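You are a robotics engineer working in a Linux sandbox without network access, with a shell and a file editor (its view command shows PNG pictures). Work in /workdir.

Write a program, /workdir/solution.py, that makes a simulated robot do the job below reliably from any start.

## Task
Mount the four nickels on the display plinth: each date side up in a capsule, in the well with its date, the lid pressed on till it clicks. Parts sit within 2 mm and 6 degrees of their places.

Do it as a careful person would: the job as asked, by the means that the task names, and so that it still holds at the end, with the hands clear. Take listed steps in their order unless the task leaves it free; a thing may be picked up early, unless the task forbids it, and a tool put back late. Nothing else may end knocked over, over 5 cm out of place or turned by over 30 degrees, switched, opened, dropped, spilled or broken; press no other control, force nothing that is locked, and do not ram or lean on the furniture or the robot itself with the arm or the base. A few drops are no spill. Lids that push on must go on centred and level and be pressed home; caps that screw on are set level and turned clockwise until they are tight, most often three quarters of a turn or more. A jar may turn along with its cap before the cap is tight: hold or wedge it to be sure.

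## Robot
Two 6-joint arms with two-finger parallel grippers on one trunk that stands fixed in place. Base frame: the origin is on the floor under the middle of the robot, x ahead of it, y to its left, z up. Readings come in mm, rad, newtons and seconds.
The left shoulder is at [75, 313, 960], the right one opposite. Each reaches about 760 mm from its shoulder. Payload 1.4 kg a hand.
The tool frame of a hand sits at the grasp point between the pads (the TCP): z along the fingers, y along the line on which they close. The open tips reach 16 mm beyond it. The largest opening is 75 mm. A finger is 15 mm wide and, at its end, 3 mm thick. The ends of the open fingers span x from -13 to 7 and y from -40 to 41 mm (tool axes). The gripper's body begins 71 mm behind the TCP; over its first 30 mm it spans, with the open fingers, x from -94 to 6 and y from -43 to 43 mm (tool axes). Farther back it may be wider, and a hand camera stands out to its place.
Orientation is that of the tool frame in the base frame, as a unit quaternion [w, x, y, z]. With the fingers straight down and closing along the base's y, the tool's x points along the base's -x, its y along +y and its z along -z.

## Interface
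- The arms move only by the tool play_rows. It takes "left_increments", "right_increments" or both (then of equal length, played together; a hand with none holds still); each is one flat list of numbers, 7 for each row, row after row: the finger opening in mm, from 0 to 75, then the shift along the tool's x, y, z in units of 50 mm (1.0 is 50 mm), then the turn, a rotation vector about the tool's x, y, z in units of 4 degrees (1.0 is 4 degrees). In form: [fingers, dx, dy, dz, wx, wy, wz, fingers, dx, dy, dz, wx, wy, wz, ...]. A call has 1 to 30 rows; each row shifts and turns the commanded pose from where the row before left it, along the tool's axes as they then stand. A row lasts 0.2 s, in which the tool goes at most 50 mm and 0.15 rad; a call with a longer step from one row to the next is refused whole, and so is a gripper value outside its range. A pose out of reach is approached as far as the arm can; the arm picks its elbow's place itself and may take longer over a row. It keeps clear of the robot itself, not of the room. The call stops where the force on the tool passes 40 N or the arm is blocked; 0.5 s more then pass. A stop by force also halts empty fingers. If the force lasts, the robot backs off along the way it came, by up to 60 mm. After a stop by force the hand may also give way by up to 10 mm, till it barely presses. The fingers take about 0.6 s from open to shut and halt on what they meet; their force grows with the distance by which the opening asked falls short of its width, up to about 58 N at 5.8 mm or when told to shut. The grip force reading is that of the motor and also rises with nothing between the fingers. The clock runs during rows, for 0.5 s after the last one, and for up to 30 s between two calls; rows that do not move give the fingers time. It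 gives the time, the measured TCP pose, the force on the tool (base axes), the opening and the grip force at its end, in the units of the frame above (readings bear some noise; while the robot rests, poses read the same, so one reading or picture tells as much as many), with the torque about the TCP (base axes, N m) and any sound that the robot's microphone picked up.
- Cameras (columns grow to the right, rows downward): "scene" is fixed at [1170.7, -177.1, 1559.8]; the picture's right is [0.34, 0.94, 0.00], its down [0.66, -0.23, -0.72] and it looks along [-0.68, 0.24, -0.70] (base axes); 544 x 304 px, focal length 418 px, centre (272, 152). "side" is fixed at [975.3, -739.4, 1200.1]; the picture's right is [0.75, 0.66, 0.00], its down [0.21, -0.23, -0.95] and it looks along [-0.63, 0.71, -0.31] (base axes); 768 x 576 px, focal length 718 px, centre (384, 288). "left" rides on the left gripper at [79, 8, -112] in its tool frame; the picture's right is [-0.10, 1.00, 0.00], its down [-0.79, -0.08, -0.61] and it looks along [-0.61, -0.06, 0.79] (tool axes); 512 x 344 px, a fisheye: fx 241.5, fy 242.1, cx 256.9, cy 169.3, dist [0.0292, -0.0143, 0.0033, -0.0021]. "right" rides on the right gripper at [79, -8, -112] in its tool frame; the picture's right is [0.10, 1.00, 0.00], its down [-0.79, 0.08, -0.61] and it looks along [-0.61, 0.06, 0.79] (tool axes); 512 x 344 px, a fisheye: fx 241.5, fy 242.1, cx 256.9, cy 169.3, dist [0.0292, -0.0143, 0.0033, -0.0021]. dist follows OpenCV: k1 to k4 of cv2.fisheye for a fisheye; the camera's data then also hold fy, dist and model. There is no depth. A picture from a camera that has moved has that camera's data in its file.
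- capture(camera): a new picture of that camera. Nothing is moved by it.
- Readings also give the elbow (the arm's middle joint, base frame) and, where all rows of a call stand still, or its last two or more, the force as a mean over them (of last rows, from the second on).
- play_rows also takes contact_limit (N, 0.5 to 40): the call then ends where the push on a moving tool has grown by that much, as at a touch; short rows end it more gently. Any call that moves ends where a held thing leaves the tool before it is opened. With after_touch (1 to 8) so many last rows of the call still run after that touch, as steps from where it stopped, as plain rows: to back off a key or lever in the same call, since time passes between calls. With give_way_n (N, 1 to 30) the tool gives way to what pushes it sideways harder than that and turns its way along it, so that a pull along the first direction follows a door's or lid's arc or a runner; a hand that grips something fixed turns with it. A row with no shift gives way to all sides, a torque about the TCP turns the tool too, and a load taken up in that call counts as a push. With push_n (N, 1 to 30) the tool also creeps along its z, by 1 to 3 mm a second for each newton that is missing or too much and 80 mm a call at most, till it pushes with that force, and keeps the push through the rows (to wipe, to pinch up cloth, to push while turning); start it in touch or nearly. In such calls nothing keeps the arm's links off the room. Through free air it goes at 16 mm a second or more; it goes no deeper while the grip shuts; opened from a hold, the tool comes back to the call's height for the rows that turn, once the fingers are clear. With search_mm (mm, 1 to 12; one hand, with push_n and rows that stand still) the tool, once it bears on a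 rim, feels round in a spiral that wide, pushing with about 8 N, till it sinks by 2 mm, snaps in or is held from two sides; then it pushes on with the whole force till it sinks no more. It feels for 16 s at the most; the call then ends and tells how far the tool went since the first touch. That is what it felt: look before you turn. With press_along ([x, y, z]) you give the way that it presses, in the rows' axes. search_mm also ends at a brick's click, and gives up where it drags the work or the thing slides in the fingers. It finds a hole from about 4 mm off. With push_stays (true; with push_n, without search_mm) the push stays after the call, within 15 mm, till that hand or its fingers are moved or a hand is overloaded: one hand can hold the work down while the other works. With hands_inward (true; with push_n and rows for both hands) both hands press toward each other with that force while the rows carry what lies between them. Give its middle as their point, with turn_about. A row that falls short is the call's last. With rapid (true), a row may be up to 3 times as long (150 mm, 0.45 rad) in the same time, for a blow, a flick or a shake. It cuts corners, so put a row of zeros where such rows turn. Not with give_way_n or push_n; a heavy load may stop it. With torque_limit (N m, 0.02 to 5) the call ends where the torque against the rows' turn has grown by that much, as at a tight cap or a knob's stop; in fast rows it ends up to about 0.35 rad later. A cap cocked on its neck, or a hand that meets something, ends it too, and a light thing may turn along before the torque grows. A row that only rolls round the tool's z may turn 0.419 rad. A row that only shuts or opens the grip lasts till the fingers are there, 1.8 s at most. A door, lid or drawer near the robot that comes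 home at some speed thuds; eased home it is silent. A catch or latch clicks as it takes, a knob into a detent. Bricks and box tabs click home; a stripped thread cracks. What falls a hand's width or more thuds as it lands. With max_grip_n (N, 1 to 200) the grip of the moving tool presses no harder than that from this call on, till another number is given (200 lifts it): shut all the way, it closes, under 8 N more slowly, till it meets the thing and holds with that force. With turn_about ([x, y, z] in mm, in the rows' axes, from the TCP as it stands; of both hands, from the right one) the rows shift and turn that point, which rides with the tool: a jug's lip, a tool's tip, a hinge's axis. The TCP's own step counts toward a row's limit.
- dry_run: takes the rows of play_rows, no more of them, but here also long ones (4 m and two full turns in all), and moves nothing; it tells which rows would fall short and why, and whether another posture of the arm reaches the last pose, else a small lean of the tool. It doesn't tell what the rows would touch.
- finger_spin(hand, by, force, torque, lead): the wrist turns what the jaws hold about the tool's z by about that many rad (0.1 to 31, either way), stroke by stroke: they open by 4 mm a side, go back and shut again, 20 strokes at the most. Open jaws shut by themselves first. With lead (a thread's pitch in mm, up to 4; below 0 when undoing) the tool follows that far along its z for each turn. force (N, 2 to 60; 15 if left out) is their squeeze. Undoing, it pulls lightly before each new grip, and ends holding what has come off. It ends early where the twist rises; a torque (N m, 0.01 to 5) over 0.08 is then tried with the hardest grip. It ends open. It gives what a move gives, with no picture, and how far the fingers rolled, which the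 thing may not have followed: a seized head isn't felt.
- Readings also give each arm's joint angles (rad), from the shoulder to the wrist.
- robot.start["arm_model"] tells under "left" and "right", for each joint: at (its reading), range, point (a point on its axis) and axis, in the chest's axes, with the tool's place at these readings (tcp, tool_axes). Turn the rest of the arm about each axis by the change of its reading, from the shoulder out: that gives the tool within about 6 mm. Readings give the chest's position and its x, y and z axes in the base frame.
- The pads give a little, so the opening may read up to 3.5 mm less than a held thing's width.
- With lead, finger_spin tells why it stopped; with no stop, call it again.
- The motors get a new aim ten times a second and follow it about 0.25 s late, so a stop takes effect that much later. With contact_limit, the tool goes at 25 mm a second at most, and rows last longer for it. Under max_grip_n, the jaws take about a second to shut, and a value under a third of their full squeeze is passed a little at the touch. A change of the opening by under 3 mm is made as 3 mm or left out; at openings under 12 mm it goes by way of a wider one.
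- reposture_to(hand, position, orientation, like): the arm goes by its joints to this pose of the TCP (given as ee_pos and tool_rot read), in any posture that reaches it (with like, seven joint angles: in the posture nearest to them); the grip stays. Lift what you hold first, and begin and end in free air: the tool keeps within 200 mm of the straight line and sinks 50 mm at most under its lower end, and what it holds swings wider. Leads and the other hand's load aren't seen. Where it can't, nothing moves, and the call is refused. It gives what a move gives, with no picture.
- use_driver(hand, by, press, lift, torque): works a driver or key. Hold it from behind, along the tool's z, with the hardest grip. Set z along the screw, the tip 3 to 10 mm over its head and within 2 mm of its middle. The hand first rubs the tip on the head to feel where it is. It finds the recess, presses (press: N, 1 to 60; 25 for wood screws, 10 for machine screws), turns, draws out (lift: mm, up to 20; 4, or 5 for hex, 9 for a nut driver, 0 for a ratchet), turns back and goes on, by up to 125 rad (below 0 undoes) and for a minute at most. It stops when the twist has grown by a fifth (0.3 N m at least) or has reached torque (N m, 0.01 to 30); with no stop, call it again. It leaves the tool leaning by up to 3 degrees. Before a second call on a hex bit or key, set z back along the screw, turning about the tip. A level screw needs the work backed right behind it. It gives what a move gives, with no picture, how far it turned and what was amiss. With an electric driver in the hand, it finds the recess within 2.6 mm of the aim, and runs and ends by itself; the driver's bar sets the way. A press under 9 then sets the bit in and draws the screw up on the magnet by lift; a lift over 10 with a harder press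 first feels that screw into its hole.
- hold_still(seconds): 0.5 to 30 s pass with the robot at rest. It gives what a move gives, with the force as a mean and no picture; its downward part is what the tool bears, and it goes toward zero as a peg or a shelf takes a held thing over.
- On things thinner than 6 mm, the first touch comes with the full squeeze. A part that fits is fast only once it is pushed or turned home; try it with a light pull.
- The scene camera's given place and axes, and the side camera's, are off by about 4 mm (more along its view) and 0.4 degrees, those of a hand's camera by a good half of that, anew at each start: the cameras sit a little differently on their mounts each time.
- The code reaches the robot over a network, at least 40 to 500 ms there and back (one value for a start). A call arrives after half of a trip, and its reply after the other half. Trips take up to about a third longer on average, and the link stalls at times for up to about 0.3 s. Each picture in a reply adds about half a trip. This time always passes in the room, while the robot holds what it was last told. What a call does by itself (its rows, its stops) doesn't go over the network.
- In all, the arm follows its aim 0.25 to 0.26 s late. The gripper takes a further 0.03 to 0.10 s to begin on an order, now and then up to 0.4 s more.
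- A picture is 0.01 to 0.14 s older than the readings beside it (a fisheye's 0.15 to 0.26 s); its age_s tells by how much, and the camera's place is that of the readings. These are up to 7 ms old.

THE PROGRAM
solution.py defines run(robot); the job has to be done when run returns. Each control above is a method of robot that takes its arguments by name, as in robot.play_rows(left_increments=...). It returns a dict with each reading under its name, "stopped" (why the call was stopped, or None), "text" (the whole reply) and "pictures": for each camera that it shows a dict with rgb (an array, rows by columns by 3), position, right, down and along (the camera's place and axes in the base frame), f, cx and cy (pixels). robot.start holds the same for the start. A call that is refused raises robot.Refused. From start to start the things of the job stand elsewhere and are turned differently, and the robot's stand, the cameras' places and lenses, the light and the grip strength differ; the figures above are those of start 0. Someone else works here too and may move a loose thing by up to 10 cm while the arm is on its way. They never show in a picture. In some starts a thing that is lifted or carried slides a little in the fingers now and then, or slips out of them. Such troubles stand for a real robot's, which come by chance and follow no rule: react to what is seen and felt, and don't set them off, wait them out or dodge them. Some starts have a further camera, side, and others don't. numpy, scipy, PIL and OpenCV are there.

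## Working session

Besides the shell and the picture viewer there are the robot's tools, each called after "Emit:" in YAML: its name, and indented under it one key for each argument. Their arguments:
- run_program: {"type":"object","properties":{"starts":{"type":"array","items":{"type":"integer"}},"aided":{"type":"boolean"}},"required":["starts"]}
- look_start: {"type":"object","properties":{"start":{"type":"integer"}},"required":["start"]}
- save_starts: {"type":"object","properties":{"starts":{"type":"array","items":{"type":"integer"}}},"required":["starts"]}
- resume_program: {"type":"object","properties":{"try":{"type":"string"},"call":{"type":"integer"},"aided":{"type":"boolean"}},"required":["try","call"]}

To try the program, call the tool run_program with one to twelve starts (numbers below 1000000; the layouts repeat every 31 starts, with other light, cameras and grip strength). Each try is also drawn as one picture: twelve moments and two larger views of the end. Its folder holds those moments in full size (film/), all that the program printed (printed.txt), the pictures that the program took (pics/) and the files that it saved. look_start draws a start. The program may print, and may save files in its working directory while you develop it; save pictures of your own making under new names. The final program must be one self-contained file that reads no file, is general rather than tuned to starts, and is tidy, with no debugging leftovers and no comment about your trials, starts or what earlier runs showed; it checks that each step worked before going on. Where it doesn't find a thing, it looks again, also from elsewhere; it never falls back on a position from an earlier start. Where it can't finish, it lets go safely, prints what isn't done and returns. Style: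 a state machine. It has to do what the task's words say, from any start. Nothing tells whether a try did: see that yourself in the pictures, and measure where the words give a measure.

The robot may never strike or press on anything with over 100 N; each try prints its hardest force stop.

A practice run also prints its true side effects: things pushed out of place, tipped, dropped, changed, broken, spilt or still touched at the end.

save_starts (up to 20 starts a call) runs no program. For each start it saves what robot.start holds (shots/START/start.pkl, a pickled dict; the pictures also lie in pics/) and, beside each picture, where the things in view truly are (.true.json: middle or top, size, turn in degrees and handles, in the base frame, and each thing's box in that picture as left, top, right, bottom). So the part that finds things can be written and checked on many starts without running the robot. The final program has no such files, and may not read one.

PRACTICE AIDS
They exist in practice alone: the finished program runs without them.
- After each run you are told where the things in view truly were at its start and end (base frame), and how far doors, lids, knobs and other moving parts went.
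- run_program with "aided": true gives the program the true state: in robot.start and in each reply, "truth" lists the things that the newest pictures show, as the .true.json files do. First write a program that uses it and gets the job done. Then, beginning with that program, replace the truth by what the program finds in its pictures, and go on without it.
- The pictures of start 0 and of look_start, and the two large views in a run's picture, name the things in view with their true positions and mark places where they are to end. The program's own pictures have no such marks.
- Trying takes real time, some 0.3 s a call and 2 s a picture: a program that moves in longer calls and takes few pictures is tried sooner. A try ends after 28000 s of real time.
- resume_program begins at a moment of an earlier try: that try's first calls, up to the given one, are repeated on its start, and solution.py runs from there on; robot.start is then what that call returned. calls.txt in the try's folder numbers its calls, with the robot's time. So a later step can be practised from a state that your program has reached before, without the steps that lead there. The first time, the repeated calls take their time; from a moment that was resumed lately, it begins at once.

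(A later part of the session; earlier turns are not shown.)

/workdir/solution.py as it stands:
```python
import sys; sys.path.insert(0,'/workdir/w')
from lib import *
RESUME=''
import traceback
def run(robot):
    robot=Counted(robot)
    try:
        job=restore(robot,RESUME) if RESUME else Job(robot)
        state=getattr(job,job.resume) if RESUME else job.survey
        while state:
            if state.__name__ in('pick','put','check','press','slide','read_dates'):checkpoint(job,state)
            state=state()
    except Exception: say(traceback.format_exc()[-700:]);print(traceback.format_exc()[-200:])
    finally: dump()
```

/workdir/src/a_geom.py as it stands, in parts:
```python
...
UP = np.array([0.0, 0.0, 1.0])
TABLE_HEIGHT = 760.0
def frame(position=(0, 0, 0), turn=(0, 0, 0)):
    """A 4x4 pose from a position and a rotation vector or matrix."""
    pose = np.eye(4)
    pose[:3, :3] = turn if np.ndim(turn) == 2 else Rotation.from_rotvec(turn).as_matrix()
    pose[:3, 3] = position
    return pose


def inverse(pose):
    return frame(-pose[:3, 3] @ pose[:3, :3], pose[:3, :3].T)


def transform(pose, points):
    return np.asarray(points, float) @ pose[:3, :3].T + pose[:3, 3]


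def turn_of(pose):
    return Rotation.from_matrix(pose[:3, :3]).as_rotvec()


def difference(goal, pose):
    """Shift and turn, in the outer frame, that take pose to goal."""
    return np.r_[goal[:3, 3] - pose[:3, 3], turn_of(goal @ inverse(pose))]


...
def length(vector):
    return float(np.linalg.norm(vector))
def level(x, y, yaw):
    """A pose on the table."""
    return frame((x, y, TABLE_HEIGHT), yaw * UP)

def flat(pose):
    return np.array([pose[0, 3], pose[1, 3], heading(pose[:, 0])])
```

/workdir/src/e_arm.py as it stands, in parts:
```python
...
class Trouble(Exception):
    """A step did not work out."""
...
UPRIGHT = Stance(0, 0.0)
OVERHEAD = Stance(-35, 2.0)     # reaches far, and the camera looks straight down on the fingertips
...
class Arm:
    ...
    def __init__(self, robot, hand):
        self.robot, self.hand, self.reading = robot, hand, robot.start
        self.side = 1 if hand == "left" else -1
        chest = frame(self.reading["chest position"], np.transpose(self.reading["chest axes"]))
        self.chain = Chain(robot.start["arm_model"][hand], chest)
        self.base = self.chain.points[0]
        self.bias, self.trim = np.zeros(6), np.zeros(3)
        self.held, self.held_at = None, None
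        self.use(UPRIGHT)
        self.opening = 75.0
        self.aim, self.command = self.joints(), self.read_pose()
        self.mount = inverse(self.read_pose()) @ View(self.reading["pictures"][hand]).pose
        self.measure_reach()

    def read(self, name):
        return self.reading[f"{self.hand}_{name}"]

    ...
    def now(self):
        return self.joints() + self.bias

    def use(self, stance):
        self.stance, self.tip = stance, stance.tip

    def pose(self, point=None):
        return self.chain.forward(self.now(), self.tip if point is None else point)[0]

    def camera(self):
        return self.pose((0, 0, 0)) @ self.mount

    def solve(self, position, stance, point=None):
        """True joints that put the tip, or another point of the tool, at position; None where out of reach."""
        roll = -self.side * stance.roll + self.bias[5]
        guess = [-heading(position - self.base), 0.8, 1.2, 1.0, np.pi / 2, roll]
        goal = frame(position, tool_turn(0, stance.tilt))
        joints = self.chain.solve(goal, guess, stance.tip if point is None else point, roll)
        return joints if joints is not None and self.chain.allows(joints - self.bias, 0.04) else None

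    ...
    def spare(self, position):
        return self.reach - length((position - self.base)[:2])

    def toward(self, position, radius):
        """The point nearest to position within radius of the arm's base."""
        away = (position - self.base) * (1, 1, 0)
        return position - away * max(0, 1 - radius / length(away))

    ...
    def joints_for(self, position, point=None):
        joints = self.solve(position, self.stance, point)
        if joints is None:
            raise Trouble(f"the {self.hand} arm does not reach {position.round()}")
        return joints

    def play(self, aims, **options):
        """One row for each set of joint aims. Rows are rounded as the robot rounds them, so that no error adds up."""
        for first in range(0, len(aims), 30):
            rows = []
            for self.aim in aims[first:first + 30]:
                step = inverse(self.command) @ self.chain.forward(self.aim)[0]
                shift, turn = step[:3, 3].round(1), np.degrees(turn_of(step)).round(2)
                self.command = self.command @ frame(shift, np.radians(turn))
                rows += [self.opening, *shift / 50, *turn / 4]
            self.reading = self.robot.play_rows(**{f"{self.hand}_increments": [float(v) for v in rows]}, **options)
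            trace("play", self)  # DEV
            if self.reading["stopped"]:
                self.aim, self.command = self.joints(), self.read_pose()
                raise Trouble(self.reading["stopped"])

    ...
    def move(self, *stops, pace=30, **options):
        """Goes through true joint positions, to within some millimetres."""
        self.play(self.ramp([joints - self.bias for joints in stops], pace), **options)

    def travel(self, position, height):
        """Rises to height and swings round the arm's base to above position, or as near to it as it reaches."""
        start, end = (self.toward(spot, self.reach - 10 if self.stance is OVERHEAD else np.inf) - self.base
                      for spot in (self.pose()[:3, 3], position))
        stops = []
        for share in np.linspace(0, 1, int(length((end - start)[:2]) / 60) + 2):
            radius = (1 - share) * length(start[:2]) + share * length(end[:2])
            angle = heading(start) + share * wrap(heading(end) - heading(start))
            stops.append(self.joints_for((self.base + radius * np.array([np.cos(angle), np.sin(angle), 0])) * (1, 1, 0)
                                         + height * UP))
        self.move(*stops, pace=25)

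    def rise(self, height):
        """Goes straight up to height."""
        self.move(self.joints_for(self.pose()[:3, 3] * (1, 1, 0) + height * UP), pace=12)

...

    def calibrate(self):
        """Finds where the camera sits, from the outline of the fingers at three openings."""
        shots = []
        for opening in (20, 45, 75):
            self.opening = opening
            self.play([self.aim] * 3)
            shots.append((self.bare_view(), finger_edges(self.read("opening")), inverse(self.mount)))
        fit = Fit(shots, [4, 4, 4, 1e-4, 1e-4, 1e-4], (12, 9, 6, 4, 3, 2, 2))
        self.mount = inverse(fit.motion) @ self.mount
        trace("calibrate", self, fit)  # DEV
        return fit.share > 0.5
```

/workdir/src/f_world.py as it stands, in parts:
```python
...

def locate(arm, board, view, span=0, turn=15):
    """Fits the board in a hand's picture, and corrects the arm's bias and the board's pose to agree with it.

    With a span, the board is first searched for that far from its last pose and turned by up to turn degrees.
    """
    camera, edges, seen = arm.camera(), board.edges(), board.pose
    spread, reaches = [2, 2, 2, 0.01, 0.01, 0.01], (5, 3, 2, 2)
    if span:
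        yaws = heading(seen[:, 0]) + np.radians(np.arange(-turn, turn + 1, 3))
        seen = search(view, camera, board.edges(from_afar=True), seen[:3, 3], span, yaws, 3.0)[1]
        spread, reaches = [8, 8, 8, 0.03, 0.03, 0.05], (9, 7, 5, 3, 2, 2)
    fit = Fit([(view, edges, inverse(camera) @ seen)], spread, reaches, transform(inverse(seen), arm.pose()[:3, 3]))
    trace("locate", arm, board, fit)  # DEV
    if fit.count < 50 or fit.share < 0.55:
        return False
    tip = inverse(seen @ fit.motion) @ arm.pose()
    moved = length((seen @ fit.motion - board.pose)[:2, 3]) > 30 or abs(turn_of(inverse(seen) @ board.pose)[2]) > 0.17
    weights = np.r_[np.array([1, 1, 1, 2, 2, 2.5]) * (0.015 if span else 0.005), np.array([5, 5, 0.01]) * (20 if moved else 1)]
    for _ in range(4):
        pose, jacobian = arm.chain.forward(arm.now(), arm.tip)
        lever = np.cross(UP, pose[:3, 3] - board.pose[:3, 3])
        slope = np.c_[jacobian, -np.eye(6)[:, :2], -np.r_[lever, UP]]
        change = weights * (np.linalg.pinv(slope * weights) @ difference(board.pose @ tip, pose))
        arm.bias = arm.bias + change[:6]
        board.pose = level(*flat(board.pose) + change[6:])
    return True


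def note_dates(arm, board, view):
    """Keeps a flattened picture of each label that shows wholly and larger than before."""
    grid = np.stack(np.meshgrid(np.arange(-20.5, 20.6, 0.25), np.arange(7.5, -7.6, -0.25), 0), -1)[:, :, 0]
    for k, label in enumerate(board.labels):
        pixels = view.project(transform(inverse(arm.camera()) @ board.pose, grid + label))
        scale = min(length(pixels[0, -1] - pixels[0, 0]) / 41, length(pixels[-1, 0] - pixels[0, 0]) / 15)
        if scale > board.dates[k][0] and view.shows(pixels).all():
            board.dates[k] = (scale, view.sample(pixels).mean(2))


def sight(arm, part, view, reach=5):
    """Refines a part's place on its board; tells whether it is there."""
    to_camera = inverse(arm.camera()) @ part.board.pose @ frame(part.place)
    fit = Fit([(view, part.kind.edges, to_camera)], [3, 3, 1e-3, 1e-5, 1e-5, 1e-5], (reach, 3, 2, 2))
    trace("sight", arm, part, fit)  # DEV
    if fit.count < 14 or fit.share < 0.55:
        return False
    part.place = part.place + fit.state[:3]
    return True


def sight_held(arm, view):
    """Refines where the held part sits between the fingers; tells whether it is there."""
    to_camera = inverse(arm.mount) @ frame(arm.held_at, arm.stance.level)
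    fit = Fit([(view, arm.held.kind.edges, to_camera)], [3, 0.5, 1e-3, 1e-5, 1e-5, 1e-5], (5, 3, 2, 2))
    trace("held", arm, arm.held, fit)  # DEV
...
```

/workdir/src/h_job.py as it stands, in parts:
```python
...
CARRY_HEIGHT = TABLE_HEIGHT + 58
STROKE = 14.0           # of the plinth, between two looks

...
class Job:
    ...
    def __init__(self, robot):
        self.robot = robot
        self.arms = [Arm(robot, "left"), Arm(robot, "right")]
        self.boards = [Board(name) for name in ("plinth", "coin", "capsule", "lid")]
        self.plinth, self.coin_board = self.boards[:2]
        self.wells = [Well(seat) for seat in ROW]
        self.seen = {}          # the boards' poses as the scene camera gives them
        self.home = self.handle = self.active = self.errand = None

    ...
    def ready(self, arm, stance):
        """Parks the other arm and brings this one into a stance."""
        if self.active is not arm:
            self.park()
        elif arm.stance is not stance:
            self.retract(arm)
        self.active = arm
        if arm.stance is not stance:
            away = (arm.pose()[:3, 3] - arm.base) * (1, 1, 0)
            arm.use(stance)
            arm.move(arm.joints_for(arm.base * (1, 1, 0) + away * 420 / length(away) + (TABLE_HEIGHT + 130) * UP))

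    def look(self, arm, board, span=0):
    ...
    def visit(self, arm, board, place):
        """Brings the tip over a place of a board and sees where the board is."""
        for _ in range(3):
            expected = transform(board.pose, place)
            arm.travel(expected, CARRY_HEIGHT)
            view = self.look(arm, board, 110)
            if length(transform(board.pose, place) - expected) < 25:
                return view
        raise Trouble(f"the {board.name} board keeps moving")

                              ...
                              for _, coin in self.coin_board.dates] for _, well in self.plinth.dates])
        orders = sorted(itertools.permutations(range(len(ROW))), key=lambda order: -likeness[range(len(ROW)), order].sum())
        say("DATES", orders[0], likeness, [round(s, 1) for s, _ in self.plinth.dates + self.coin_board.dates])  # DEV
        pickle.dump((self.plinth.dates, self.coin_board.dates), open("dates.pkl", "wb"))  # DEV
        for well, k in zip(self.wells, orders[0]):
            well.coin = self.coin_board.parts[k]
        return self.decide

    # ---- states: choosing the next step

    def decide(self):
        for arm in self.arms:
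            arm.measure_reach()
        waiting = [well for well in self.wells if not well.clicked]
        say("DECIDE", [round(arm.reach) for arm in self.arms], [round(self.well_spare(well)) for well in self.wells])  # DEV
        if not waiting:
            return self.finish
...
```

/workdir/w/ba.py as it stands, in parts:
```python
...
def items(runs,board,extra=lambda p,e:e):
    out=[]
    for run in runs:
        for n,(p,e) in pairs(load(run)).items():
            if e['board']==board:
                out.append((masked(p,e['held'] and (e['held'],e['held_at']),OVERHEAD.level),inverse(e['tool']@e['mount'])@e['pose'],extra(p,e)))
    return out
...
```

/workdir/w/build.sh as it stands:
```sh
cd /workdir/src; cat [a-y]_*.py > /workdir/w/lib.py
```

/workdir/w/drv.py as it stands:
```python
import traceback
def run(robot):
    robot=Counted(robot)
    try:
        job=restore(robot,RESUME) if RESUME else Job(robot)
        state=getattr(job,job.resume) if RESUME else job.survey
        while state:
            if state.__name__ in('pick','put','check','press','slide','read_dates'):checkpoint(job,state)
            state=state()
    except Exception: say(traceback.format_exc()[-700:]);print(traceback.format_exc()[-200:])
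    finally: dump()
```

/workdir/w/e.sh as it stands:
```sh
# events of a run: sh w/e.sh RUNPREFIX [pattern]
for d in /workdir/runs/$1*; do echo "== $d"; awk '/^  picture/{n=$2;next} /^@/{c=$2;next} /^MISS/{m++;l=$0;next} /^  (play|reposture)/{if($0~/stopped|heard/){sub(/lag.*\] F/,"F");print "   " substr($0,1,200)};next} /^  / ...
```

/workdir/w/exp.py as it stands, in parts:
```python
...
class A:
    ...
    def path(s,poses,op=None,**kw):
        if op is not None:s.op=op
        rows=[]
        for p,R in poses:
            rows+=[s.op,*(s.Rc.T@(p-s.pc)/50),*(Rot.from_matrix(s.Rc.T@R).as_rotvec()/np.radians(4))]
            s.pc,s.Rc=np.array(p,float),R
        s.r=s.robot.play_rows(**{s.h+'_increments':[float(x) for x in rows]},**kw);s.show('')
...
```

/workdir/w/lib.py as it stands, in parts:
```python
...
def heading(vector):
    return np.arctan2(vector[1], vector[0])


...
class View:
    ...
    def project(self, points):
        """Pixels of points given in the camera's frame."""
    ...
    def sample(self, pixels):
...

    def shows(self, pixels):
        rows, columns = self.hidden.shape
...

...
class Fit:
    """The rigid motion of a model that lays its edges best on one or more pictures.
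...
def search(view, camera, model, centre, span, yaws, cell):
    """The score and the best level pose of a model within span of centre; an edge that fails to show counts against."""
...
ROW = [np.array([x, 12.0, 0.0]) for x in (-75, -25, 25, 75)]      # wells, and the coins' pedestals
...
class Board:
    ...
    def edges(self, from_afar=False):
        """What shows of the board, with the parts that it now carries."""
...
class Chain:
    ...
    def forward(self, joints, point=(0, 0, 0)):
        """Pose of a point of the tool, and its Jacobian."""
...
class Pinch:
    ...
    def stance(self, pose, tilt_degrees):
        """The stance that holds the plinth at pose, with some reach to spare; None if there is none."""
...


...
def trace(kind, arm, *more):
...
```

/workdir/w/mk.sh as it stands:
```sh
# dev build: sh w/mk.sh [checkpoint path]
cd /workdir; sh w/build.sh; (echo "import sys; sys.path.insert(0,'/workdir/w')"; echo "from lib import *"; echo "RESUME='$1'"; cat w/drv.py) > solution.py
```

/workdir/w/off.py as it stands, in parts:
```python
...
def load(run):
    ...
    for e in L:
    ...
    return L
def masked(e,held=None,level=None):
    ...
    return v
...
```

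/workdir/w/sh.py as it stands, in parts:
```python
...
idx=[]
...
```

View /workdir/w/m.png

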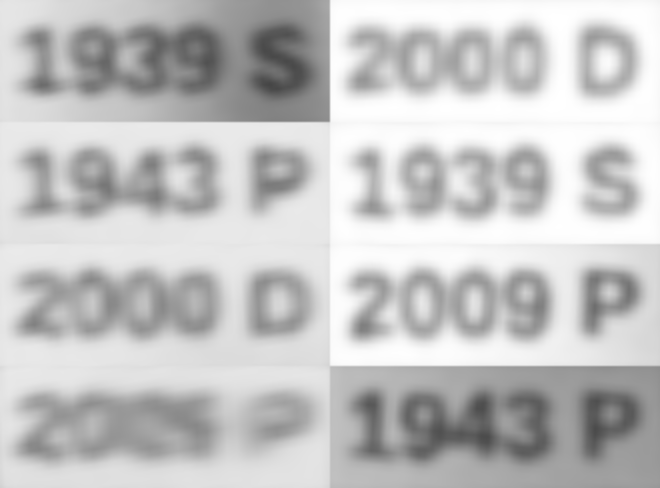

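```bash
cd /workdir/src; cat > /workdir/w/ed.py <<'E'
def sub(f,a,b,n=1):
    f='/workdir/src/'+f; s=open(f).read()
    assert s.count(a)>=1,(f,a)
    assert n==0 or s.count(a)==n,(f,a,s.count(a))
    open(f,'w').write(s.replace(a,b))
def between(f,a,b,new):
    f='/workdir/src/'+f; s=open(f).read()
    i=s.index(a); j=s.index(b,i) if b else len(s)
    open(f,'w').write(s[:i]+new+s[j:])
E
cd /workdir/w; python - <<'E'
from ed import *
sub('a_geom.py','''    return float(np.linalg.norm(vector))
def level''','''    return float(np.linalg.norm(vector))


def level''')
sub('e_arm.py','''        self.held, self.held_at = None, None
        self.use(UPRIGHT)
''','''        self.held, self.held_at = None, None
        self.stance, self.tip = UPRIGHT, UPRIGHT.tip
        self.other_lean, self.sure = (np.zeros(6), np.zeros(3)), False
''')
sub('e_arm.py','''    def use(self, stance):
        self.stance, self.tip = stance, stance.tip
''','''    def use(self, stance):
        """Changes the stance. Leaning the other way loads the wrist the other way, with a bias of its own."""
        if (stance.tilt > 0) != (self.stance.tilt > 0):
            self.other_lean, (self.bias, self.trim) = (self.bias, self.trim), self.other_lean
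        self.stance, self.tip, self.sure = stance, stance.tip, False
''')
sub('e_arm.py','''    def camera(self):
        return self.pose((0, 0, 0)) @ self.mount
''','''    def camera(self, wrist=(0, 0)):
        return self.chain.forward(self.now() + np.r_[0, 0, 0, wrist, 0])[0] @ self.mount
''')
sub('e_arm.py','''        self.mount = inverse(fit.motion) @ self.mount
        trace("calibrate", self, fit)  # DEV
        return fit.share > 0.5
''','''        trace("calibrate", self, fit)  # DEV
        return fit.share, inverse(fit.motion) @ self.mount
''')
sub('e_arm.py','''"""Finds where the camera sits, from the outline of the fingers at three openings."""''','''"""How well the outline of the fingers shows at three openings, and where the camera sits according to it."""''')
sub('f_world.py','''        seen = search(view, camera, board.edges(from_afar=True), seen[:3, 3], span, yaws, 3.0)[1]
''','''        wrists = [(0, 0)] if arm.sure or turn > 45 else np.radians([*itertools.product((0, -4, 4, -8, 8), (0, -4, 4))])
        (_, seen), camera = max(((search(view, camera, board.edges(from_afar=True), seen[:3, 3], span, yaws, 3.0), camera)
                                 for camera in map(arm.camera, wrists)), key=lambda found: found[0][0])
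''')
sub('f_world.py','''    tip = inverse(seen @ fit.motion) @ arm.pose()
    moved = length((seen @ fit.motion - board.pose)[:2, 3]) > 30 or abs(turn_of(inverse(seen) @ board.pose)[2]) > 0.17
''','''    tip = inverse(seen @ fit.motion) @ camera @ inverse(arm.mount) @ frame(arm.tip)
    surprise = difference(board.pose @ tip, arm.pose())
    moved = (length(surprise[:2]) > 30 or abs(surprise[5]) > 0.17) if arm.sure else length(surprise[:2]) > 55
    say("  surprise", surprise[:3], np.degrees(surprise[3:]), moved) if span else 0  # DEV
''')
sub('f_world.py','''        board.pose = level(*flat(board.pose) + change[6:])
    return True
''','''        board.pose = level(*flat(board.pose) + change[6:])
    arm.sure = True
    return True
''')
between('f_world.py','def note_dates','def sight(','''def note_dates(arm, board, view):
    """Keeps a flattened picture, free of shading, of each label that shows wholly and sharper than before."""
    grid = np.stack(np.meshgrid(np.arange(-20.5, 20.6, 0.25), np.arange(7.5, -7.6, -0.25), 0), -1)[:, :, 0]
    for k, label in enumerate(board.labels):
        pixels = view.project(transform(inverse(arm.camera()) @ board.pose, grid + label))
        scale = np.linalg.svd([(pixels[0, -1] - pixels[0, 0]) / 41, (pixels[-1, 0] - pixels[0, 0]) / 15])[1][1]
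        if scale > board.dates[k][0] and view.shows(pixels).all():
            shade = view.sample(pixels).mean(2)
            shade /= cv2.GaussianBlur(cv2.dilate(shade, np.ones((15, 15))), (0, 0), 8)
            board.dates[k] = (scale, shade - cv2.GaussianBlur(shade, (0, 0), 6))


def pair_dates(plinth, coin_board):
    """For each well the number of the coin label that looks like its own, and the lead over the next best pairing."""
    if any(patch is None for _, patch in plinth.dates + coin_board.dates):
        return None, 0
    likeness = np.array([[cv2.matchTemplate(coin, well[6:-6, 8:-8], cv2.TM_CCOEFF_NORMED).max()
                          for _, coin in coin_board.dates] for _, well in plinth.dates])
    wells = range(len(ROW))
    ranked = sorted((likeness[wells, order].sum(), order) for order in itertools.permutations(wells))
    say("DATES", ranked[-1][1], ranked[-1][0] - ranked[-2][0], likeness[wells, ranked[-1][1]], np.array([s for s, _ in plinth.dates + coin_board.dates]))  # DEV
    return ranked[-1][1], ranked[-1][0] - ranked[-2][0]


''')
sub('h_job.py','''        for _ in range(3):
            expected = transform(board.pose, place)
            arm.travel(expected, CARRY_HEIGHT)
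            view = self.look(arm, board, 110)
            if length(transform(board.pose, place) - expected) < 25:
                return view
''','''        for _ in range(4):
            expected, low = transform(board.pose, place), arm.sure
            arm.travel(expected, CARRY_HEIGHT if low else CARRY_HEIGHT + 45)
            view = self.look(arm, board, 110)
            if low and length(transform(board.pose, place) - expected) < 25:
                return view
''')
between('h_job.py','    def calibrate(self):','    # ---- states: choosing','''    def calibrate(self):
        """Finds where each hand's camera sits, with a light board behind the dark fingers; then where the plinth is."""
        for arm in sorted(self.arms, key=lambda arm: arm.spare(self.plinth.pose[:3, 3])):
            self.ready(arm, OVERHEAD)
            tries = []
            for board in sorted(self.boards[1:], key=lambda board: -arm.spare(board.pose[:3, 3])):
                arm.travel(board.pose[:3, 3], HIGH)
                tries.append(arm.calibrate())
                if tries[-1][0] > 0.8:
                    break
            arm.mount = max(tries, key=lambda found: found[0])[1]
        self.visit(self.active, self.plinth, PLINTH_TOP * UP)
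        return self.decide

    def read_dates(self):
        """Pairs each well with the coin whose label looks the same."""
        for sharpness, offset in ((0.9, 35), (1.2, -30), (1.4, 20)):
            for board, k in itertools.product((self.plinth, self.coin_board), (1, 2, 0, 3)):
                if board.dates[k][0] < sharpness:
                    place = board.labels[k] + (0, offset, 0)
                    arm = max(self.arms, key=lambda arm: min(arm.spare(transform(board.pose, place)), 0) + (arm is self.active))
                    self.ready(arm, OVERHEAD)
                    arm.opening = 75.0
                    self.visit(arm, board, place)
            order, lead = pair_dates(self.plinth, self.coin_board)
            if lead > 0.15:
                for well, k in zip(self.wells, order):
                    well.coin = self.coins[k]
                return self.decide
        raise Trouble("the dates cannot be read")

''')
sub('h_job.py','''STROKE = 14.0 ''','''HIGH = TABLE_HEIGHT + 130
STROKE = 14.0 ''')
sub('h_job.py','(TABLE_HEIGHT + 130) * UP','HIGH * UP')
sub('h_job.py','''        self.wells = [Well''','''        self.coins = list(self.coin_board.parts)
        self.wells = [Well''')
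sub('h_job.py','''            away = (arm.pose()[:3, 3] - arm.base) * (1, 1, 0)
            arm.use(stance)
''','''            away = (arm.pose()[:3, 3] - arm.base) * (1, 1, 0)
            arm.use(stance)
''')
E
sh mk.sh; python -c "import sys;sys.path.insert(0,'/workdir/w');import lib"
```

```text
(no output)
```

Emit:
run_program:
  starts: [2]
  aided: true

```text
start 2: the program ran to its end; ended at 60 s after 28 calls; force stops 0; side effects: none; picture: runs/021_start2/film.png
truly, at the start (base frame, mm): display plinth middle [673.0, -46.0, 769.0], turned -13.0 degrees; coin capsule middle [427.0, 153.0, 780.0], turned -81.0 degrees; old nickel middle [466.0, -28.0, 780.0], turned -117.0 degrees; coin capsule middle [435.0, 98.0, 780.0], turned -81.0 degrees; dark war nickel middle [472.0, -128.0, 780.0], turned -92.0 degrees; coin capsule middle [486.0, 162.0, 780.0], turned -81.0 degrees; shiny nickel middle [464.0, 22.0, 780.0], turned -67.0 degrees; coin capsule middle [494.0, 107.0, 780.0], turned -81.0 degrees; modern nickel middle [469.0, -78.0, 780.0], turned -42.0 degrees; capsule lid middle [521.0, -215.0, 781.0], turned -106.0 degrees; capsule lid middle [505.0, -269.0, 781.0], turned -106.0 degrees; capsule lid middle [578.0, -232.0, 781.0], turned -106.0 degrees; capsule lid middle [562.0, -286.0, 781.0], turned -106.0 degrees; find board middle [456.0, -54.0, 769.0], turned -87.0 degrees; lid board middle [542.0, -251.0, 771.0], turned -106.0 degrees; capsule board middle [460.0, 130.0, 768.0], turned -81.0 degrees
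truly, at the end (base frame, mm): display plinth middle [673.0, -46.0, 769.0], turned -13.0 degrees; coin capsule middle [427.0, 153.0, 780.0], turned -81.0 degrees; old nickel middle [466.0, -28.0, 780.0], turned -117.0 degrees; coin capsule middle [435.0, 98.0, 780.0], turned -81.0 degrees; dark war nickel middle [472.0, -128.0, 780.0], turned -92.0 degrees; coin capsule middle [486.0, 162.0, 780.0], turned -81.0 degrees; shiny nickel middle [464.0, 22.0, 780.0], turned -67.0 degrees; coin capsule middle [494.0, 107.0, 780.0], turned -81.0 degrees; modern nickel middle [469.0, -78.0, 780.0], turned -42.0 degrees; capsule lid middle [521.0, -215.0, 781.0], turned -106.0 degrees; capsule lid middle [505.0, -269.0, 781.0], turned -106.0 degrees; capsule lid middle [578.0, -232.0, 781.0], turned -106.0 degrees; capsule lid middle [562.0, -286.0, 781.0], turned -106.0 degrees; capsule board middle [460.0, 130.0, 768.0], turned -81.0 degrees; coin case lid middle [719.0, 135.0, 785.0], turned to -0.0 degrees (shut 0.0, open 105.0); nickel middle [752.0, 183.0, 773.0], turned -90.0 degrees
truly, parts that move: coin case lid turns from 0 (shut) to 105 (open) degrees: -0 at the start, -0 to -0 on the way, -0 at the end; scale power button slides from 0 (shut) to 2 (open) mm: -0 at the start, -0 to -0 on the way, -0 at the end
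^^^^^^^^^^^^^
  File "/workdir/w/lib.py", line 480, in joints_for
    raise Trouble(f"the {self.hand} arm does not reach {position.round()}")
lib.Trouble: the left arm does not reach [603. -52. 863.]
```

```bash
cd /workdir/w; python - <<'E'
from ed import *
sub('e_arm.py','''    def play(self, aims''','''    def joints_near(self, position):
        """Joints for position or, where that is out of reach, for the first point on the way to the base that is not."""
        for radius in np.arange(length((position - self.base)[:2]), 200, -6):
            joints = self.solve(self.toward(position, radius), self.stance)
            if joints is not None:
                return joints
        return self.joints_for(position)

    def play(self, aims''')
sub('e_arm.py','''            stops.append(self.joints_for((self.base + radius * np.array([np.cos(angle), np.sin(angle), 0])) * (1, 1, 0)
                                         + height * UP))''','''            stops.append(self.joints_near(np.r_[self.base[:2] + radius * np.array([np.cos(angle), np.sin(angle)]), height]))''')
sub('e_arm.py','''self.move(self.joints_for(self.pose()[:3, 3] * (1, 1, 0) + height * UP), pace=12)''','''self.move(self.joints_near(np.r_[self.pose()[:2, 3], height]), pace=12)''')
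E
sh mk.sh; sh e.sh 021; grep -a "calibrate\|surprise" ../runs/021*/out.txt; ls ../runs/021*
```

```text
== /workdir/runs/021_start2
@/6  surprise [4.25 -2.36 1.9 ] [0.75 -2.44 1.75] False
@/7  surprise [0.65 -1.32 -0.28] [0.51 0.21 -0.07] False
@/7 DECIDE [601, 596] [-21, -61, -101, -143]
@23/8 SLIDE 12.0 [-96. -32. -57.] offset [-0.27 -4.13 0. ]
@23/8  visit
@23/8  arm.travel(expected, CARRY_HEIGHT if low else CARRY_HEIGHT + 45)
@23/8  ~~~~~~~~~~^^^^^^^^^^^^^^^^^^^^^^^^^^^^^^^^^^^^^^^^^^^^^^^^^^^^^^
@23/8  File "/workdir/w/lib.py", line 528, in travel
@23/8  stops.append(self.joints_for((self.base + radius * np.array([np.cos(angle), np.sin(angle), 0])) * (1, 1, 0)
@23/8  ~~~~~~~~~~~~~~~^^^^^^^^^^^^^^^^^^^^^^^^^^^^^^^^^^^^^^^^^^^^^^^^^^^^^^^^^^^^^^^^^^^^^^^^^^^^^^^
@23/8  + height * UP))
@23/8  ^^^^^^^^^^^^^^
@23/8  File "/workdir/w/lib.py", line 480, in joints_for
@23/8  raise Trouble(f"the {self.hand} arm does not reach {position.round()}")
@23/8 lib.Trouble: the left arm does not reach [603. -52. 863.]
@23/8 
  calibrate 0.86 [ 2.6   1.37 -0.86] -0.04
  calibrate 0.89 [ 1.72  0.39 -3.36] -0.14
  surprise [ 4.25 -2.36  1.9 ] [ 0.75 -2.44  1.75] False
  surprise [ 0.65 -1.32 -0.28] [ 0.51  0.21 -0.07] False
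calls.txt
film
film.png
job23.pkl
log.pkl
out.txt
pics
printed.txt
solution.py
```

```bash
cd /workdir/w; sed -i 's/locate|sight|held|follow|calibrate/locate|sight|held|follow|calibrate|surprise/' e.sh; sh mk.sh /workdir/runs/021_start2/job23.pkl
```

```text
(no output)
```

Emit:
resume_program:
  try: "runs/021_start2"
  call: 23
  aided: true

```text
start 2: the program ran to its end; ended at 70 s after 9 calls; force stops 0; side effects: none; picture: runs/022_start2/film.png
truly, at the start (base frame, mm): display plinth middle [673.0, -46.0, 769.0], turned -13.0 degrees; coin capsule middle [427.0, 153.0, 780.0], turned -81.0 degrees; old nickel middle [466.0, -28.0, 780.0], turned -117.0 degrees; coin capsule middle [435.0, 98.0, 780.0], turned -81.0 degrees; dark war nickel middle [472.0, -128.0, 780.0], turned -92.0 degrees; coin capsule middle [486.0, 162.0, 780.0], turned -81.0 degrees; shiny nickel middle [464.0, 22.0, 780.0], turned -67.0 degrees; coin capsule middle [494.0, 107.0, 780.0], turned -81.0 degrees; modern nickel middle [469.0, -78.0, 780.0], turned -42.0 degrees; capsule lid middle [521.0, -215.0, 781.0], turned -106.0 degrees; capsule lid middle [505.0, -269.0, 781.0], turned -106.0 degrees; capsule lid middle [578.0, -232.0, 781.0], turned -106.0 degrees; capsule lid middle [562.0, -286.0, 781.0], turned -106.0 degrees; find board middle [456.0, -54.0, 769.0], turned -87.0 degrees; lid board middle [542.0, -251.0, 771.0], turned -106.0 degrees; capsule board middle [460.0, 130.0, 768.0], turned -81.0 degrees
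truly, at the end (base frame, mm): display plinth middle [673.0, -46.0, 769.0], turned -13.0 degrees; coin capsule middle [427.0, 153.0, 780.0], turned -81.0 degrees; old nickel middle [466.0, -28.0, 780.0], turned -117.0 degrees; coin capsule middle [435.0, 98.0, 780.0], turned -81.0 degrees; dark war nickel middle [472.0, -128.0, 780.0], turned -92.0 degrees; coin capsule middle [486.0, 162.0, 780.0], turned -81.0 degrees; shiny nickel middle [464.0, 22.0, 780.0], turned -67.0 degrees; coin capsule middle [494.0, 107.0, 780.0], turned -81.0 degrees; modern nickel middle [469.0, -78.0, 780.0], turned -42.0 degrees; capsule lid middle [521.0, -215.0, 781.0], turned -106.0 degrees; capsule lid middle [505.0, -269.0, 781.0], turned -106.0 degrees; capsule lid middle [578.0, -232.0, 781.0], turned -106.0 degrees; capsule lid middle [562.0, -286.0, 781.0], turned -106.0 degrees; find board middle [456.0, -54.0, 769.0], turned -87.0 degrees; coin case lid middle [719.0, 135.0, 785.0], turned to -0.0 degrees (shut 0.0, open 105.0); coin case middle [720.0, 135.0, 770.0], turned -90.0 degrees
truly, parts that move: coin case lid turns from 0 (shut) to 105 (open) degrees: -0 at the start, -0 to -0 on the way, -0 at the end; scale power button slides from 0 (shut) to 2 (open) mm: -0 at the start, -0 to -0 on the way, -0 at the end
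ne 845, in visit
    view = self.look(arm, board, 110)
  File "/workdir/w/lib.py", line 835, in look
    raise Trouble(f"the {board.name} board is not seen")
lib.Trouble: the plinth board is not seen
```

```bash
cd /workdir/w; head -20 ../runs/022*/out.txt | cut -c1-200; python sh.py 022 full 1.5 2 0:2 2>&1 || python sh.py 022 full 1.5 2 0
```

```text
@ 23 slide
  play r 48.8 tip [ 468.34 -131.35  823.37] lag [ -7.9 -23.5  15.6  -2.6  -0.8   2. ] F [4.9, 0.4, -2.0] op 75.1 0.2 
  play r 51.0 tip [ 464.82 -131.99  900.5 ] lag [  0.4  -8.2 -25.   20.3  -0.7  -4. ] F [-2.2, -0.3, -2.0] op 75.1 0.2 
  play r 55.3 tip [ 254.45 -318.91  959.32] lag [ -3.2 -15.9  11.2   5.6   1.6  -7. ] F [0.7, 1.0, 0.1] op 75.1 0.1 
  picture 0
  follow plinth 455 1.0
  follow coin 222 0.95
  follow capsule 309 0.86
  follow lid 221 0.84
SLIDE 12.0 [-96. -32. -57.] offset [-0.29 -4.13  0.  ]
  play l 59.4 tip [478.05 349.91 895.61] lag [  8.3  11.4   7.6 -10.   14.4   9.1] F [-2.2, 0.9, 1.2] op 74.5 0.0 
  play l 65.1 tip [599.41 -45.18 866.03] lag [  7.4  51.4 -97.1  62.3   2.3  -6.9] F [-8.7, 6.6, -1.5] op 55.6 0.0 
  picture 1
  locate plinth 331 0.73 [-27.1   13.41  18.53] [-4.25  1.24 -0.75] [ 0.18  0.03 -0.2   0.05]
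  surprise [-49.73  33.54 -36.73] [ 5.91  6.36 -1.31] True
  play l 69.0 tip [613.75 -56.71 830.  ] lag [-0.7 -0.6 34.1 -6.3 -8.2 -4.9] F [-5.8, 4.2, 0.8] op 55.6 0.1 
  picture 2
  locate plinth 69 0.15 [ 4.17 -2.91 -5.99] [-0.44 -2.54  1.04] [ 0.02  0.02 -0.04 -0.04]
  locate plinth 107 0.24 [-4.92 -3.97 -4.09] [-2.96  0.63 -1.2 ] [-0.05  0.   -0.01 -0.07]
Traceback (most recent call last):
Traceback (most recent call last):
  File "/workdir/w/sh.py", line 13, in <module>
    cv2.imwrite('/workdir/w/m.png',np.vstack([np.hstack(T[i:i+cols]) for i in range(0,len(T),cols)]))
                                              ~~~~~~~~~^^^^^^^^^^^^^
ValueError: all the input array dimensions except for the concatenation axis must match exactly, but along dimension 0, the array at index 0 has size 456 and the array at index 1 has size 516
```

View /workdir/w/m.png

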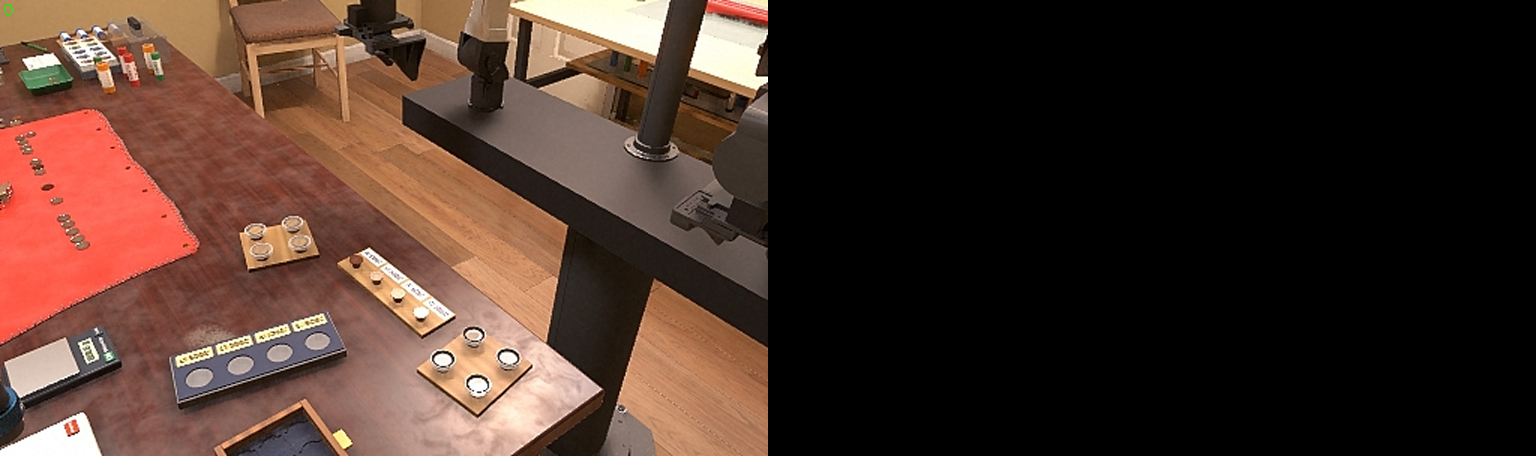

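```bash
cd /workdir/w; python sh.py 022 full 1.5 2 1:3; cat > t11.py <<'E'
from off import *
import time
job=pickle.load(open('/workdir/runs/021_start2/job23.pkl','rb'))
L=load('022');P=[e for e in L if e['kind']=='picture']
pl=job.plinth;arm=job.arms[0]
for e in P[1:3]:
  v=masked(e)
  for w in np.radians([*itertools.product((0,-4,4,-8,8),(0,-4,4))]):
    cam=arm.chain.forward(e['q']+np.r_[0,0,0,w,0])[0]@e['mount']
    yaws=heading(pl.pose[:,0])+np.radians(np.arange(-15,16,3))
    s,seen=search(v,cam,pl.edges(True),pl.pose[:3,3],110,yaws,3.0)
    t=time.time();f=Fit([(v,pl.edges(),inverse(cam)@seen)],[8,8,8,.03,.03,.05],(9,7,5,3,2,2),transform(inverse(seen),e['tool'][:3,3]))
    tip=inverse(seen@f.motion)@cam@inverse(e['mount'])@frame([6.3,0,15.3])
    d=difference(pl.pose@tip,arm.chain.forward(e['q'],[6.3,0,15.3])[0])
    print(np.degrees(w),round(s,3),f.count,round(f.share,2),d[:3].round(),np.degrees(d[3:]).round(1),round(time.time()-t,2))
E
python t11.py
```

```text
[0. 0.] 0.191 88 0.19 [-44.  96.   3.] [-0.3  0.6 -1.1] 0.02
[ 0. -4.] 0.104 117 0.26 [-44.  87.  -2.] [-3.5  1.3  2.2] 0.03
[0. 4.] 0.164 129 0.28 [-49.  79.   5.] [2.2 0.1 2.1] 0.02
[-4.  0.] 0.015 44 0.14 [48. 54. 11.] [-2.6 -5.5 15. ] 0.02
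[-4. -4.] 0.006 49 0.15 [47. 63. 12.] [-5.  -4.  13.2] 0.02
[-4.  4.] 0.021 52 0.16 [48. 43.  9.] [ 0.6 -7.1 18.2] 0.02
[4. 0.] 0.158 80 0.18 [-27.  79.  -5.] [1.6 3.8 0.6] 0.02
[ 4. -4.] 0.144 72 0.17 [-20.  81.  -7.] [ 0.   7.1 -0.5] 0.02
[4. 4.] 0.16 107 0.26 [-98.  86. -12.] [3.9 0.2 1.9] 0.02
[-8.  0.] 0.029 73 0.21 [34. 73. 19.] [-3.8 -6.2  9.2] 0.02
[-8. -4.] -0.01 14 0.09 [ 87. -53.  15.] [ -7.3  -3.6 -17.2] 0.02
[-8.  4.] 0.03 61 0.17 [23. 72. 21.] [-2.2 -8.6  9. ] 0.02
[8. 0.] 0.133 79 0.19 [-14.  74.  -6.] [ 4.1  7.7 -2. ] 0.02
[ 8. -4.] 0.231 333 0.73 [-50.  33. -37.] [ 5.9  6.3 -1.3] 0.02
[8. 4.] 0.148 71 0.17 [-16.  67.  -8.] [ 6.8  5.8 -1. ] 0.02
[0. 0.] 0.029 44 0.17 [48. 71. -5.] [0.7 0.  9.8] 0.02
[ 0. -4.] 0.025 35 0.13 [46. 77. -4.] [-1.1  1.1  9.8] 0.02
[0. 4.] 0.028 51 0.19 [48. 73. -3.] [ 2.5 -0.8  6. ] 0.02
[-4.  0.] 0.01 25 0.2 [ 67. -17.  10.] [-1.9 -3.3  2.7] 0.02
[-4. -4.] 0.015 30 0.22 [66.  7. 10.] [ -4.1  -0.9 -19.1] 0.02
[-4.  4.] 0.011 27 0.18 [ 46. -21.  13.] [-1.  -6.3  2.9] 0.02
[4. 0.] 0.017 29 0.12 [ 57.  61. -11.] [ 2.   0.4 14.9] 0.02
[ 4. -4.] 0.016 95 0.21 [-29.  96. -11.] [0.1 4.6 1.7] 0.02
[4. 4.] 0.027 33 0.14 [ 57.  55. -10.] [ 4.4  0.1 17.8] 0.02
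[-8.  0.] 0.01 31 0.19 [ 25. -17.  24.] [-4.2 -6.7  2.3] 0.02
[-8. -4.] 0.014 30 0.19 [33. 12. 23.] [ -7.9  -4.8 -11.1] 0.02
[-8.  4.] 0.004 28 0.16 [ 22. -34.  25.] [-1.9 -7.6  9.3] 0.02
[8. 0.] 0.133 128 0.28 [-95. 102. -16.] [3.1 5.9 0.5] 0.02
[ 8. -4.] 0.112 105 0.23 [-82. 103. -19.] [ 0.9  8.4 -0.8] 0.02
[8. 4.] 0.176 102 0.22 [-59.  92. -11.] [5.5 6.2 0.3] 0.03
```

View /workdir/w/m.png

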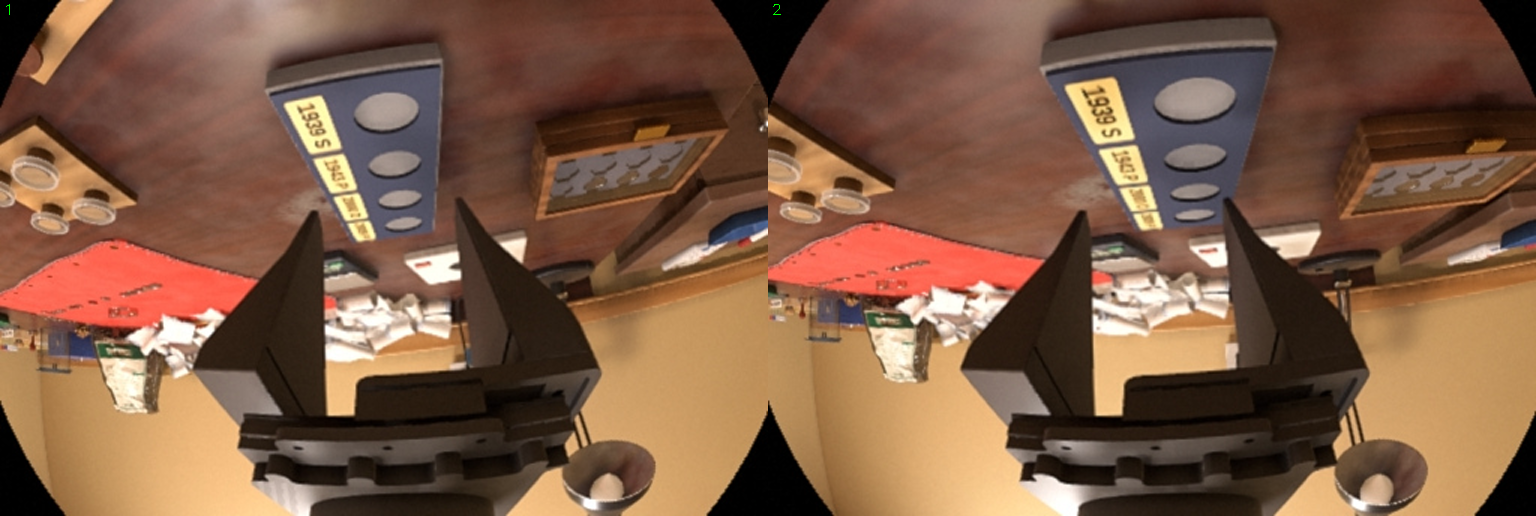

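```bash
cd /workdir/w; cat > t12.py <<'E'
from off import *
from scipy.optimize import least_squares
job=pickle.load(open('/workdir/runs/021_start2/job23.pkl','rb'))
L=load('022');P=[e for e in L if e['kind']=='picture']
pl=job.plinth;arm=job.arms[0]; true=level(673,-46,np.radians(-13));print(flat(pl.pose))
px=[np.array([(386,111),(395,163),(399,199),(403,224),(305,123),(330,179),(349,212),(362,231)])/1.5,(np.array([(1195,99),(1195,157),(1195,192),(1195,215),(1099,110),(1121,171),(1138,203),(1152,220)])-[768,0])/1.5]
X=np.array([s+16.5*UP for s in ROW]+pl.labels)
for e,p in zip(P[1:3],px):
    v=masked(e);cam=arm.chain.forward(e['q'])[0]@e['mount']
    r=least_squares(lambda x:(v.project(transform(inverse(cam@frame(x[:3],x[3:]))@true,X))-p).ravel(),np.zeros(6))
    cam=cam@frame(r.x[:3],r.x[3:])
    f=Fit([(v,pl.edges(),inverse(cam)@true)],[8,8,8,.03,.03,.05],(5,3,2,2))
    cam=true@inverse(true@f.motion)@cam
    tip=cam@inverse(e['mount'])@frame([6.3,0,15.3]);pose,J=arm.chain.forward(e['q'],[6.3,0,15.3])
    d=difference(tip,pose);print(f.count,f.share,d[:3],np.degrees(d[3:]),'cam',cam[:3,3],'tip',tip[:3,3],'bias',np.degrees(np.linalg.solve(J,d)),e['q'])
for run in ('020','021','019','017','016_start1'):
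    L=load(run);last={}
    for e in L:
        if e['kind']=='picture':last[e['hand']]=e
    for h,e in last.items(): print(run,h,np.degrees(e['bias']),e['q'])
E
python t12.py
```

```text
[680.47 -46.41  -0.21]
433 0.9516483516483516 [ -7.75  24.07 -36.91] [ 6.27  6.23 -2.06] cam [465.19  13.58 891.65] tip [591.66 -21.11 829.12] bias [-1.4   6.28 -7.92  9.38 -1.13 -3.72] [0.62 1.14 0.6  0.7  1.84 0.32]
410 0.9318181818181818 [-19.13  32.11 -62.47] [ 8.01  8.45 -2.12] cam [485.12  -0.59 859.05] tip [615.5  -41.54 809.75] bias [-1.45 -0.08  7.36  3.35 -1.69 -3.65] [0.62 1.27 0.4  0.6  1.82 0.31]
020 left [0. 0. 0. 0. 0. 0.] [0.63 1.22 0.6  0.61 1.84 0.32]
020 right [-0.63  0.38  0.11 -1.8  -1.52 -2.31] [0.14 1.2  0.72 1.02 1.02 2.  ]
021 left [0. 0. 0. 0. 0. 0.] [-0.11 -0.13  1.97  1.31  1.58 -0.02]
021 right [-0.33  0.2  -0.07 -1.5  -0.81 -2.15] [0.17 1.2  0.72 1.01 1.01 2.  ]
019 left [ 0.21  0.7  -0.47  2.49  1.7  -1.25] [0.59 1.08 0.97 0.67 2.06 0.94]
017 left [ 0.25 -0.14  2.   -2.26 -2.11  1.1 ] [ 0.89  0.85  1.54  0.59  2.11 -1.92]
017 right [-0.66 -1.03  1.21 -3.36 -0.86 -1.16] [0.51 1.32 0.64 1.1  1.08 1.92]
016_start1 left [0. 0. 0. 0. 0. 0.] [ 0.42  0.16  2.37 -0.    1.58  0.01]
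016_start1 right [0. 0. 0. 0. 0. 0.] [0.   0.05 1.83 1.26 1.57 0.01]
```

```bash
cd /workdir/w; python - <<'E'
from ed import *
between('f_world.py','def locate(','    surprise = ','''def fit_board(arm, board, view, guesses, rough):
    """The best fit of a board to a hand's picture from some guesses, and its pose in the camera's frame."""
    spread, reaches = ([8, 8, 8, 0.03, 0.03, 0.05], (9, 7, 5, 3, 2, 2)) if rough else ([2, 2, 2, 0.01, 0.01, 0.01], (5, 3, 2, 2))
    fits = [(Fit([(view, board.edges(), guess)], spread, reaches, transform(inverse(arm.mount @ guess), arm.tip)), guess)
            for guess in guesses]
    fit, guess = max(fits, key=lambda found: found[0].count * found[0].share)
    return fit, guess @ fit.motion


def locate(arm, board, view, span=0, turn=15):
    """Fits the board in a hand's picture, and corrects the arm's bias and the board's pose to agree with it.

    With a span, the board is first searched for that far from its last pose and turned by up to turn degrees.
    """
    def guess(camera):
        yaws = flat(board.pose)[2] + np.radians(np.arange(-turn, turn + 1, 3))
        return inverse(camera) @ search(view, camera, board.edges(from_afar=True), board.pose[:3, 3], span, yaws, 3.0)[1]

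    if span:
        fit, seen = fit_board(arm, board, view, [guess(arm.camera())], True)
        if fit.share < 0.8 and not arm.sure and turn < 45:
            wrists = np.radians([*itertools.product(range(-9, 13, 3), (-4, 0, 4))])
            fit, seen = fit_board(arm, board, view, [guess(arm.camera(wrist)) for wrist in wrists], True)
        if board.labels:
            fit, seen = fit_board(arm, board, view, [seen @ frame(k * (ROW[1] - ROW[0])) for k in range(-2, 3)], True)
    else:
        fit, seen = fit_board(arm, board, view, [inverse(arm.camera()) @ board.pose], False)
    trace("locate", arm, board, fit)  # DEV
    if fit.count < 50 or fit.share < 0.55:
        return False
    tip = inverse(arm.mount @ seen) @ frame(arm.tip)
''')
sub('e_arm.py','''            self.other_lean, (self.bias, self.trim) = (self.bias, self.trim), self.other_lean
        self.stance, self.tip, self.sure = stance, stance.tip, False
''','''            self.other_lean, (self.bias, self.trim) = (self.bias, self.trim), self.other_lean
            self.sure = False
        self.stance, self.tip = stance, stance.tip
''')
sub('h_job.py','CARRY_HEIGHT if low else CARRY_HEIGHT + 45','CARRY_HEIGHT if low else HIGH')
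E
sh mk.sh /workdir/runs/021_start2/job23.pkl
```

```text
(no output)
```

Emit:
resume_program:
  try: "runs/021_start2"
  call: 23
  aided: true

```text
start 2: the program ran to its end; ended at 103 s after 29 calls; force stops 0; side effects: none; picture: runs/023_start2/film.png
truly, at the start (base frame, mm): display plinth middle [673.0, -46.0, 769.0], turned -13.0 degrees; coin capsule middle [427.0, 153.0, 780.0], turned -81.0 degrees; old nickel middle [466.0, -28.0, 780.0], turned -117.0 degrees; coin capsule middle [435.0, 98.0, 780.0], turned -81.0 degrees; dark war nickel middle [472.0, -128.0, 780.0], turned -92.0 degrees; coin capsule middle [486.0, 162.0, 780.0], turned -81.0 degrees; shiny nickel middle [464.0, 22.0, 780.0], turned -67.0 degrees; coin capsule middle [494.0, 107.0, 780.0], turned -81.0 degrees; modern nickel middle [469.0, -78.0, 780.0], turned -42.0 degrees; capsule lid middle [521.0, -215.0, 781.0], turned -106.0 degrees; capsule lid middle [505.0, -269.0, 781.0], turned -106.0 degrees; capsule lid middle [578.0, -232.0, 781.0], turned -106.0 degrees; capsule lid middle [562.0, -286.0, 781.0], turned -106.0 degrees; find board middle [456.0, -54.0, 769.0], turned -87.0 degrees; lid board middle [542.0, -251.0, 771.0], turned -106.0 degrees; capsule board middle [460.0, 130.0, 768.0], turned -81.0 degrees
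truly, at the end (base frame, mm): display plinth middle [608.0, -75.0, 769.0], turned -52.0 degrees; coin capsule middle [427.0, 153.0, 780.0], turned -81.0 degrees; old nickel middle [466.0, -28.0, 780.0], turned -117.0 degrees; coin capsule middle [435.0, 98.0, 780.0], turned -81.0 degrees; dark war nickel middle [472.0, -128.0, 780.0], turned -92.0 degrees; coin capsule middle [486.0, 162.0, 780.0], turned -81.0 degrees; shiny nickel middle [464.0, 22.0, 780.0], turned -67.0 degrees; coin capsule middle [494.0, 107.0, 780.0], turned -81.0 degrees; modern nickel middle [469.0, -78.0, 780.0], turned -42.0 degrees; capsule lid middle [521.0, -215.0, 781.0], turned -106.0 degrees; capsule lid middle [505.0, -269.0, 781.0], turned -106.0 degrees; capsule lid middle [578.0, -232.0, 781.0], turned -106.0 degrees; capsule lid middle [562.0, -286.0, 781.0], turned -106.0 degrees; find board middle [456.0, -54.0, 769.0], turned -87.0 degrees; capsule board middle [460.0, 130.0, 768.0], turned -81.0 degrees; lid board middle [542.0, -251.0, 771.0], turned -106.0 degrees
truly, parts that move: scale power button slides from 0 (shut) to 2 (open) mm: -0 at the start, -0 to -0 on the way, -0 at the end; coin case lid turns from 0 (shut) to 105 (open) degrees: -0 at the start, -0 to -0 on the way, -0 at the end
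e "/workdir/w/lib.py", line 505, in play
    raise Trouble(self.reading["stopped"])
lib.Trouble: stopped in row 3 (left hand): the held thing left the tool; the commanded pose is now the measured one
```

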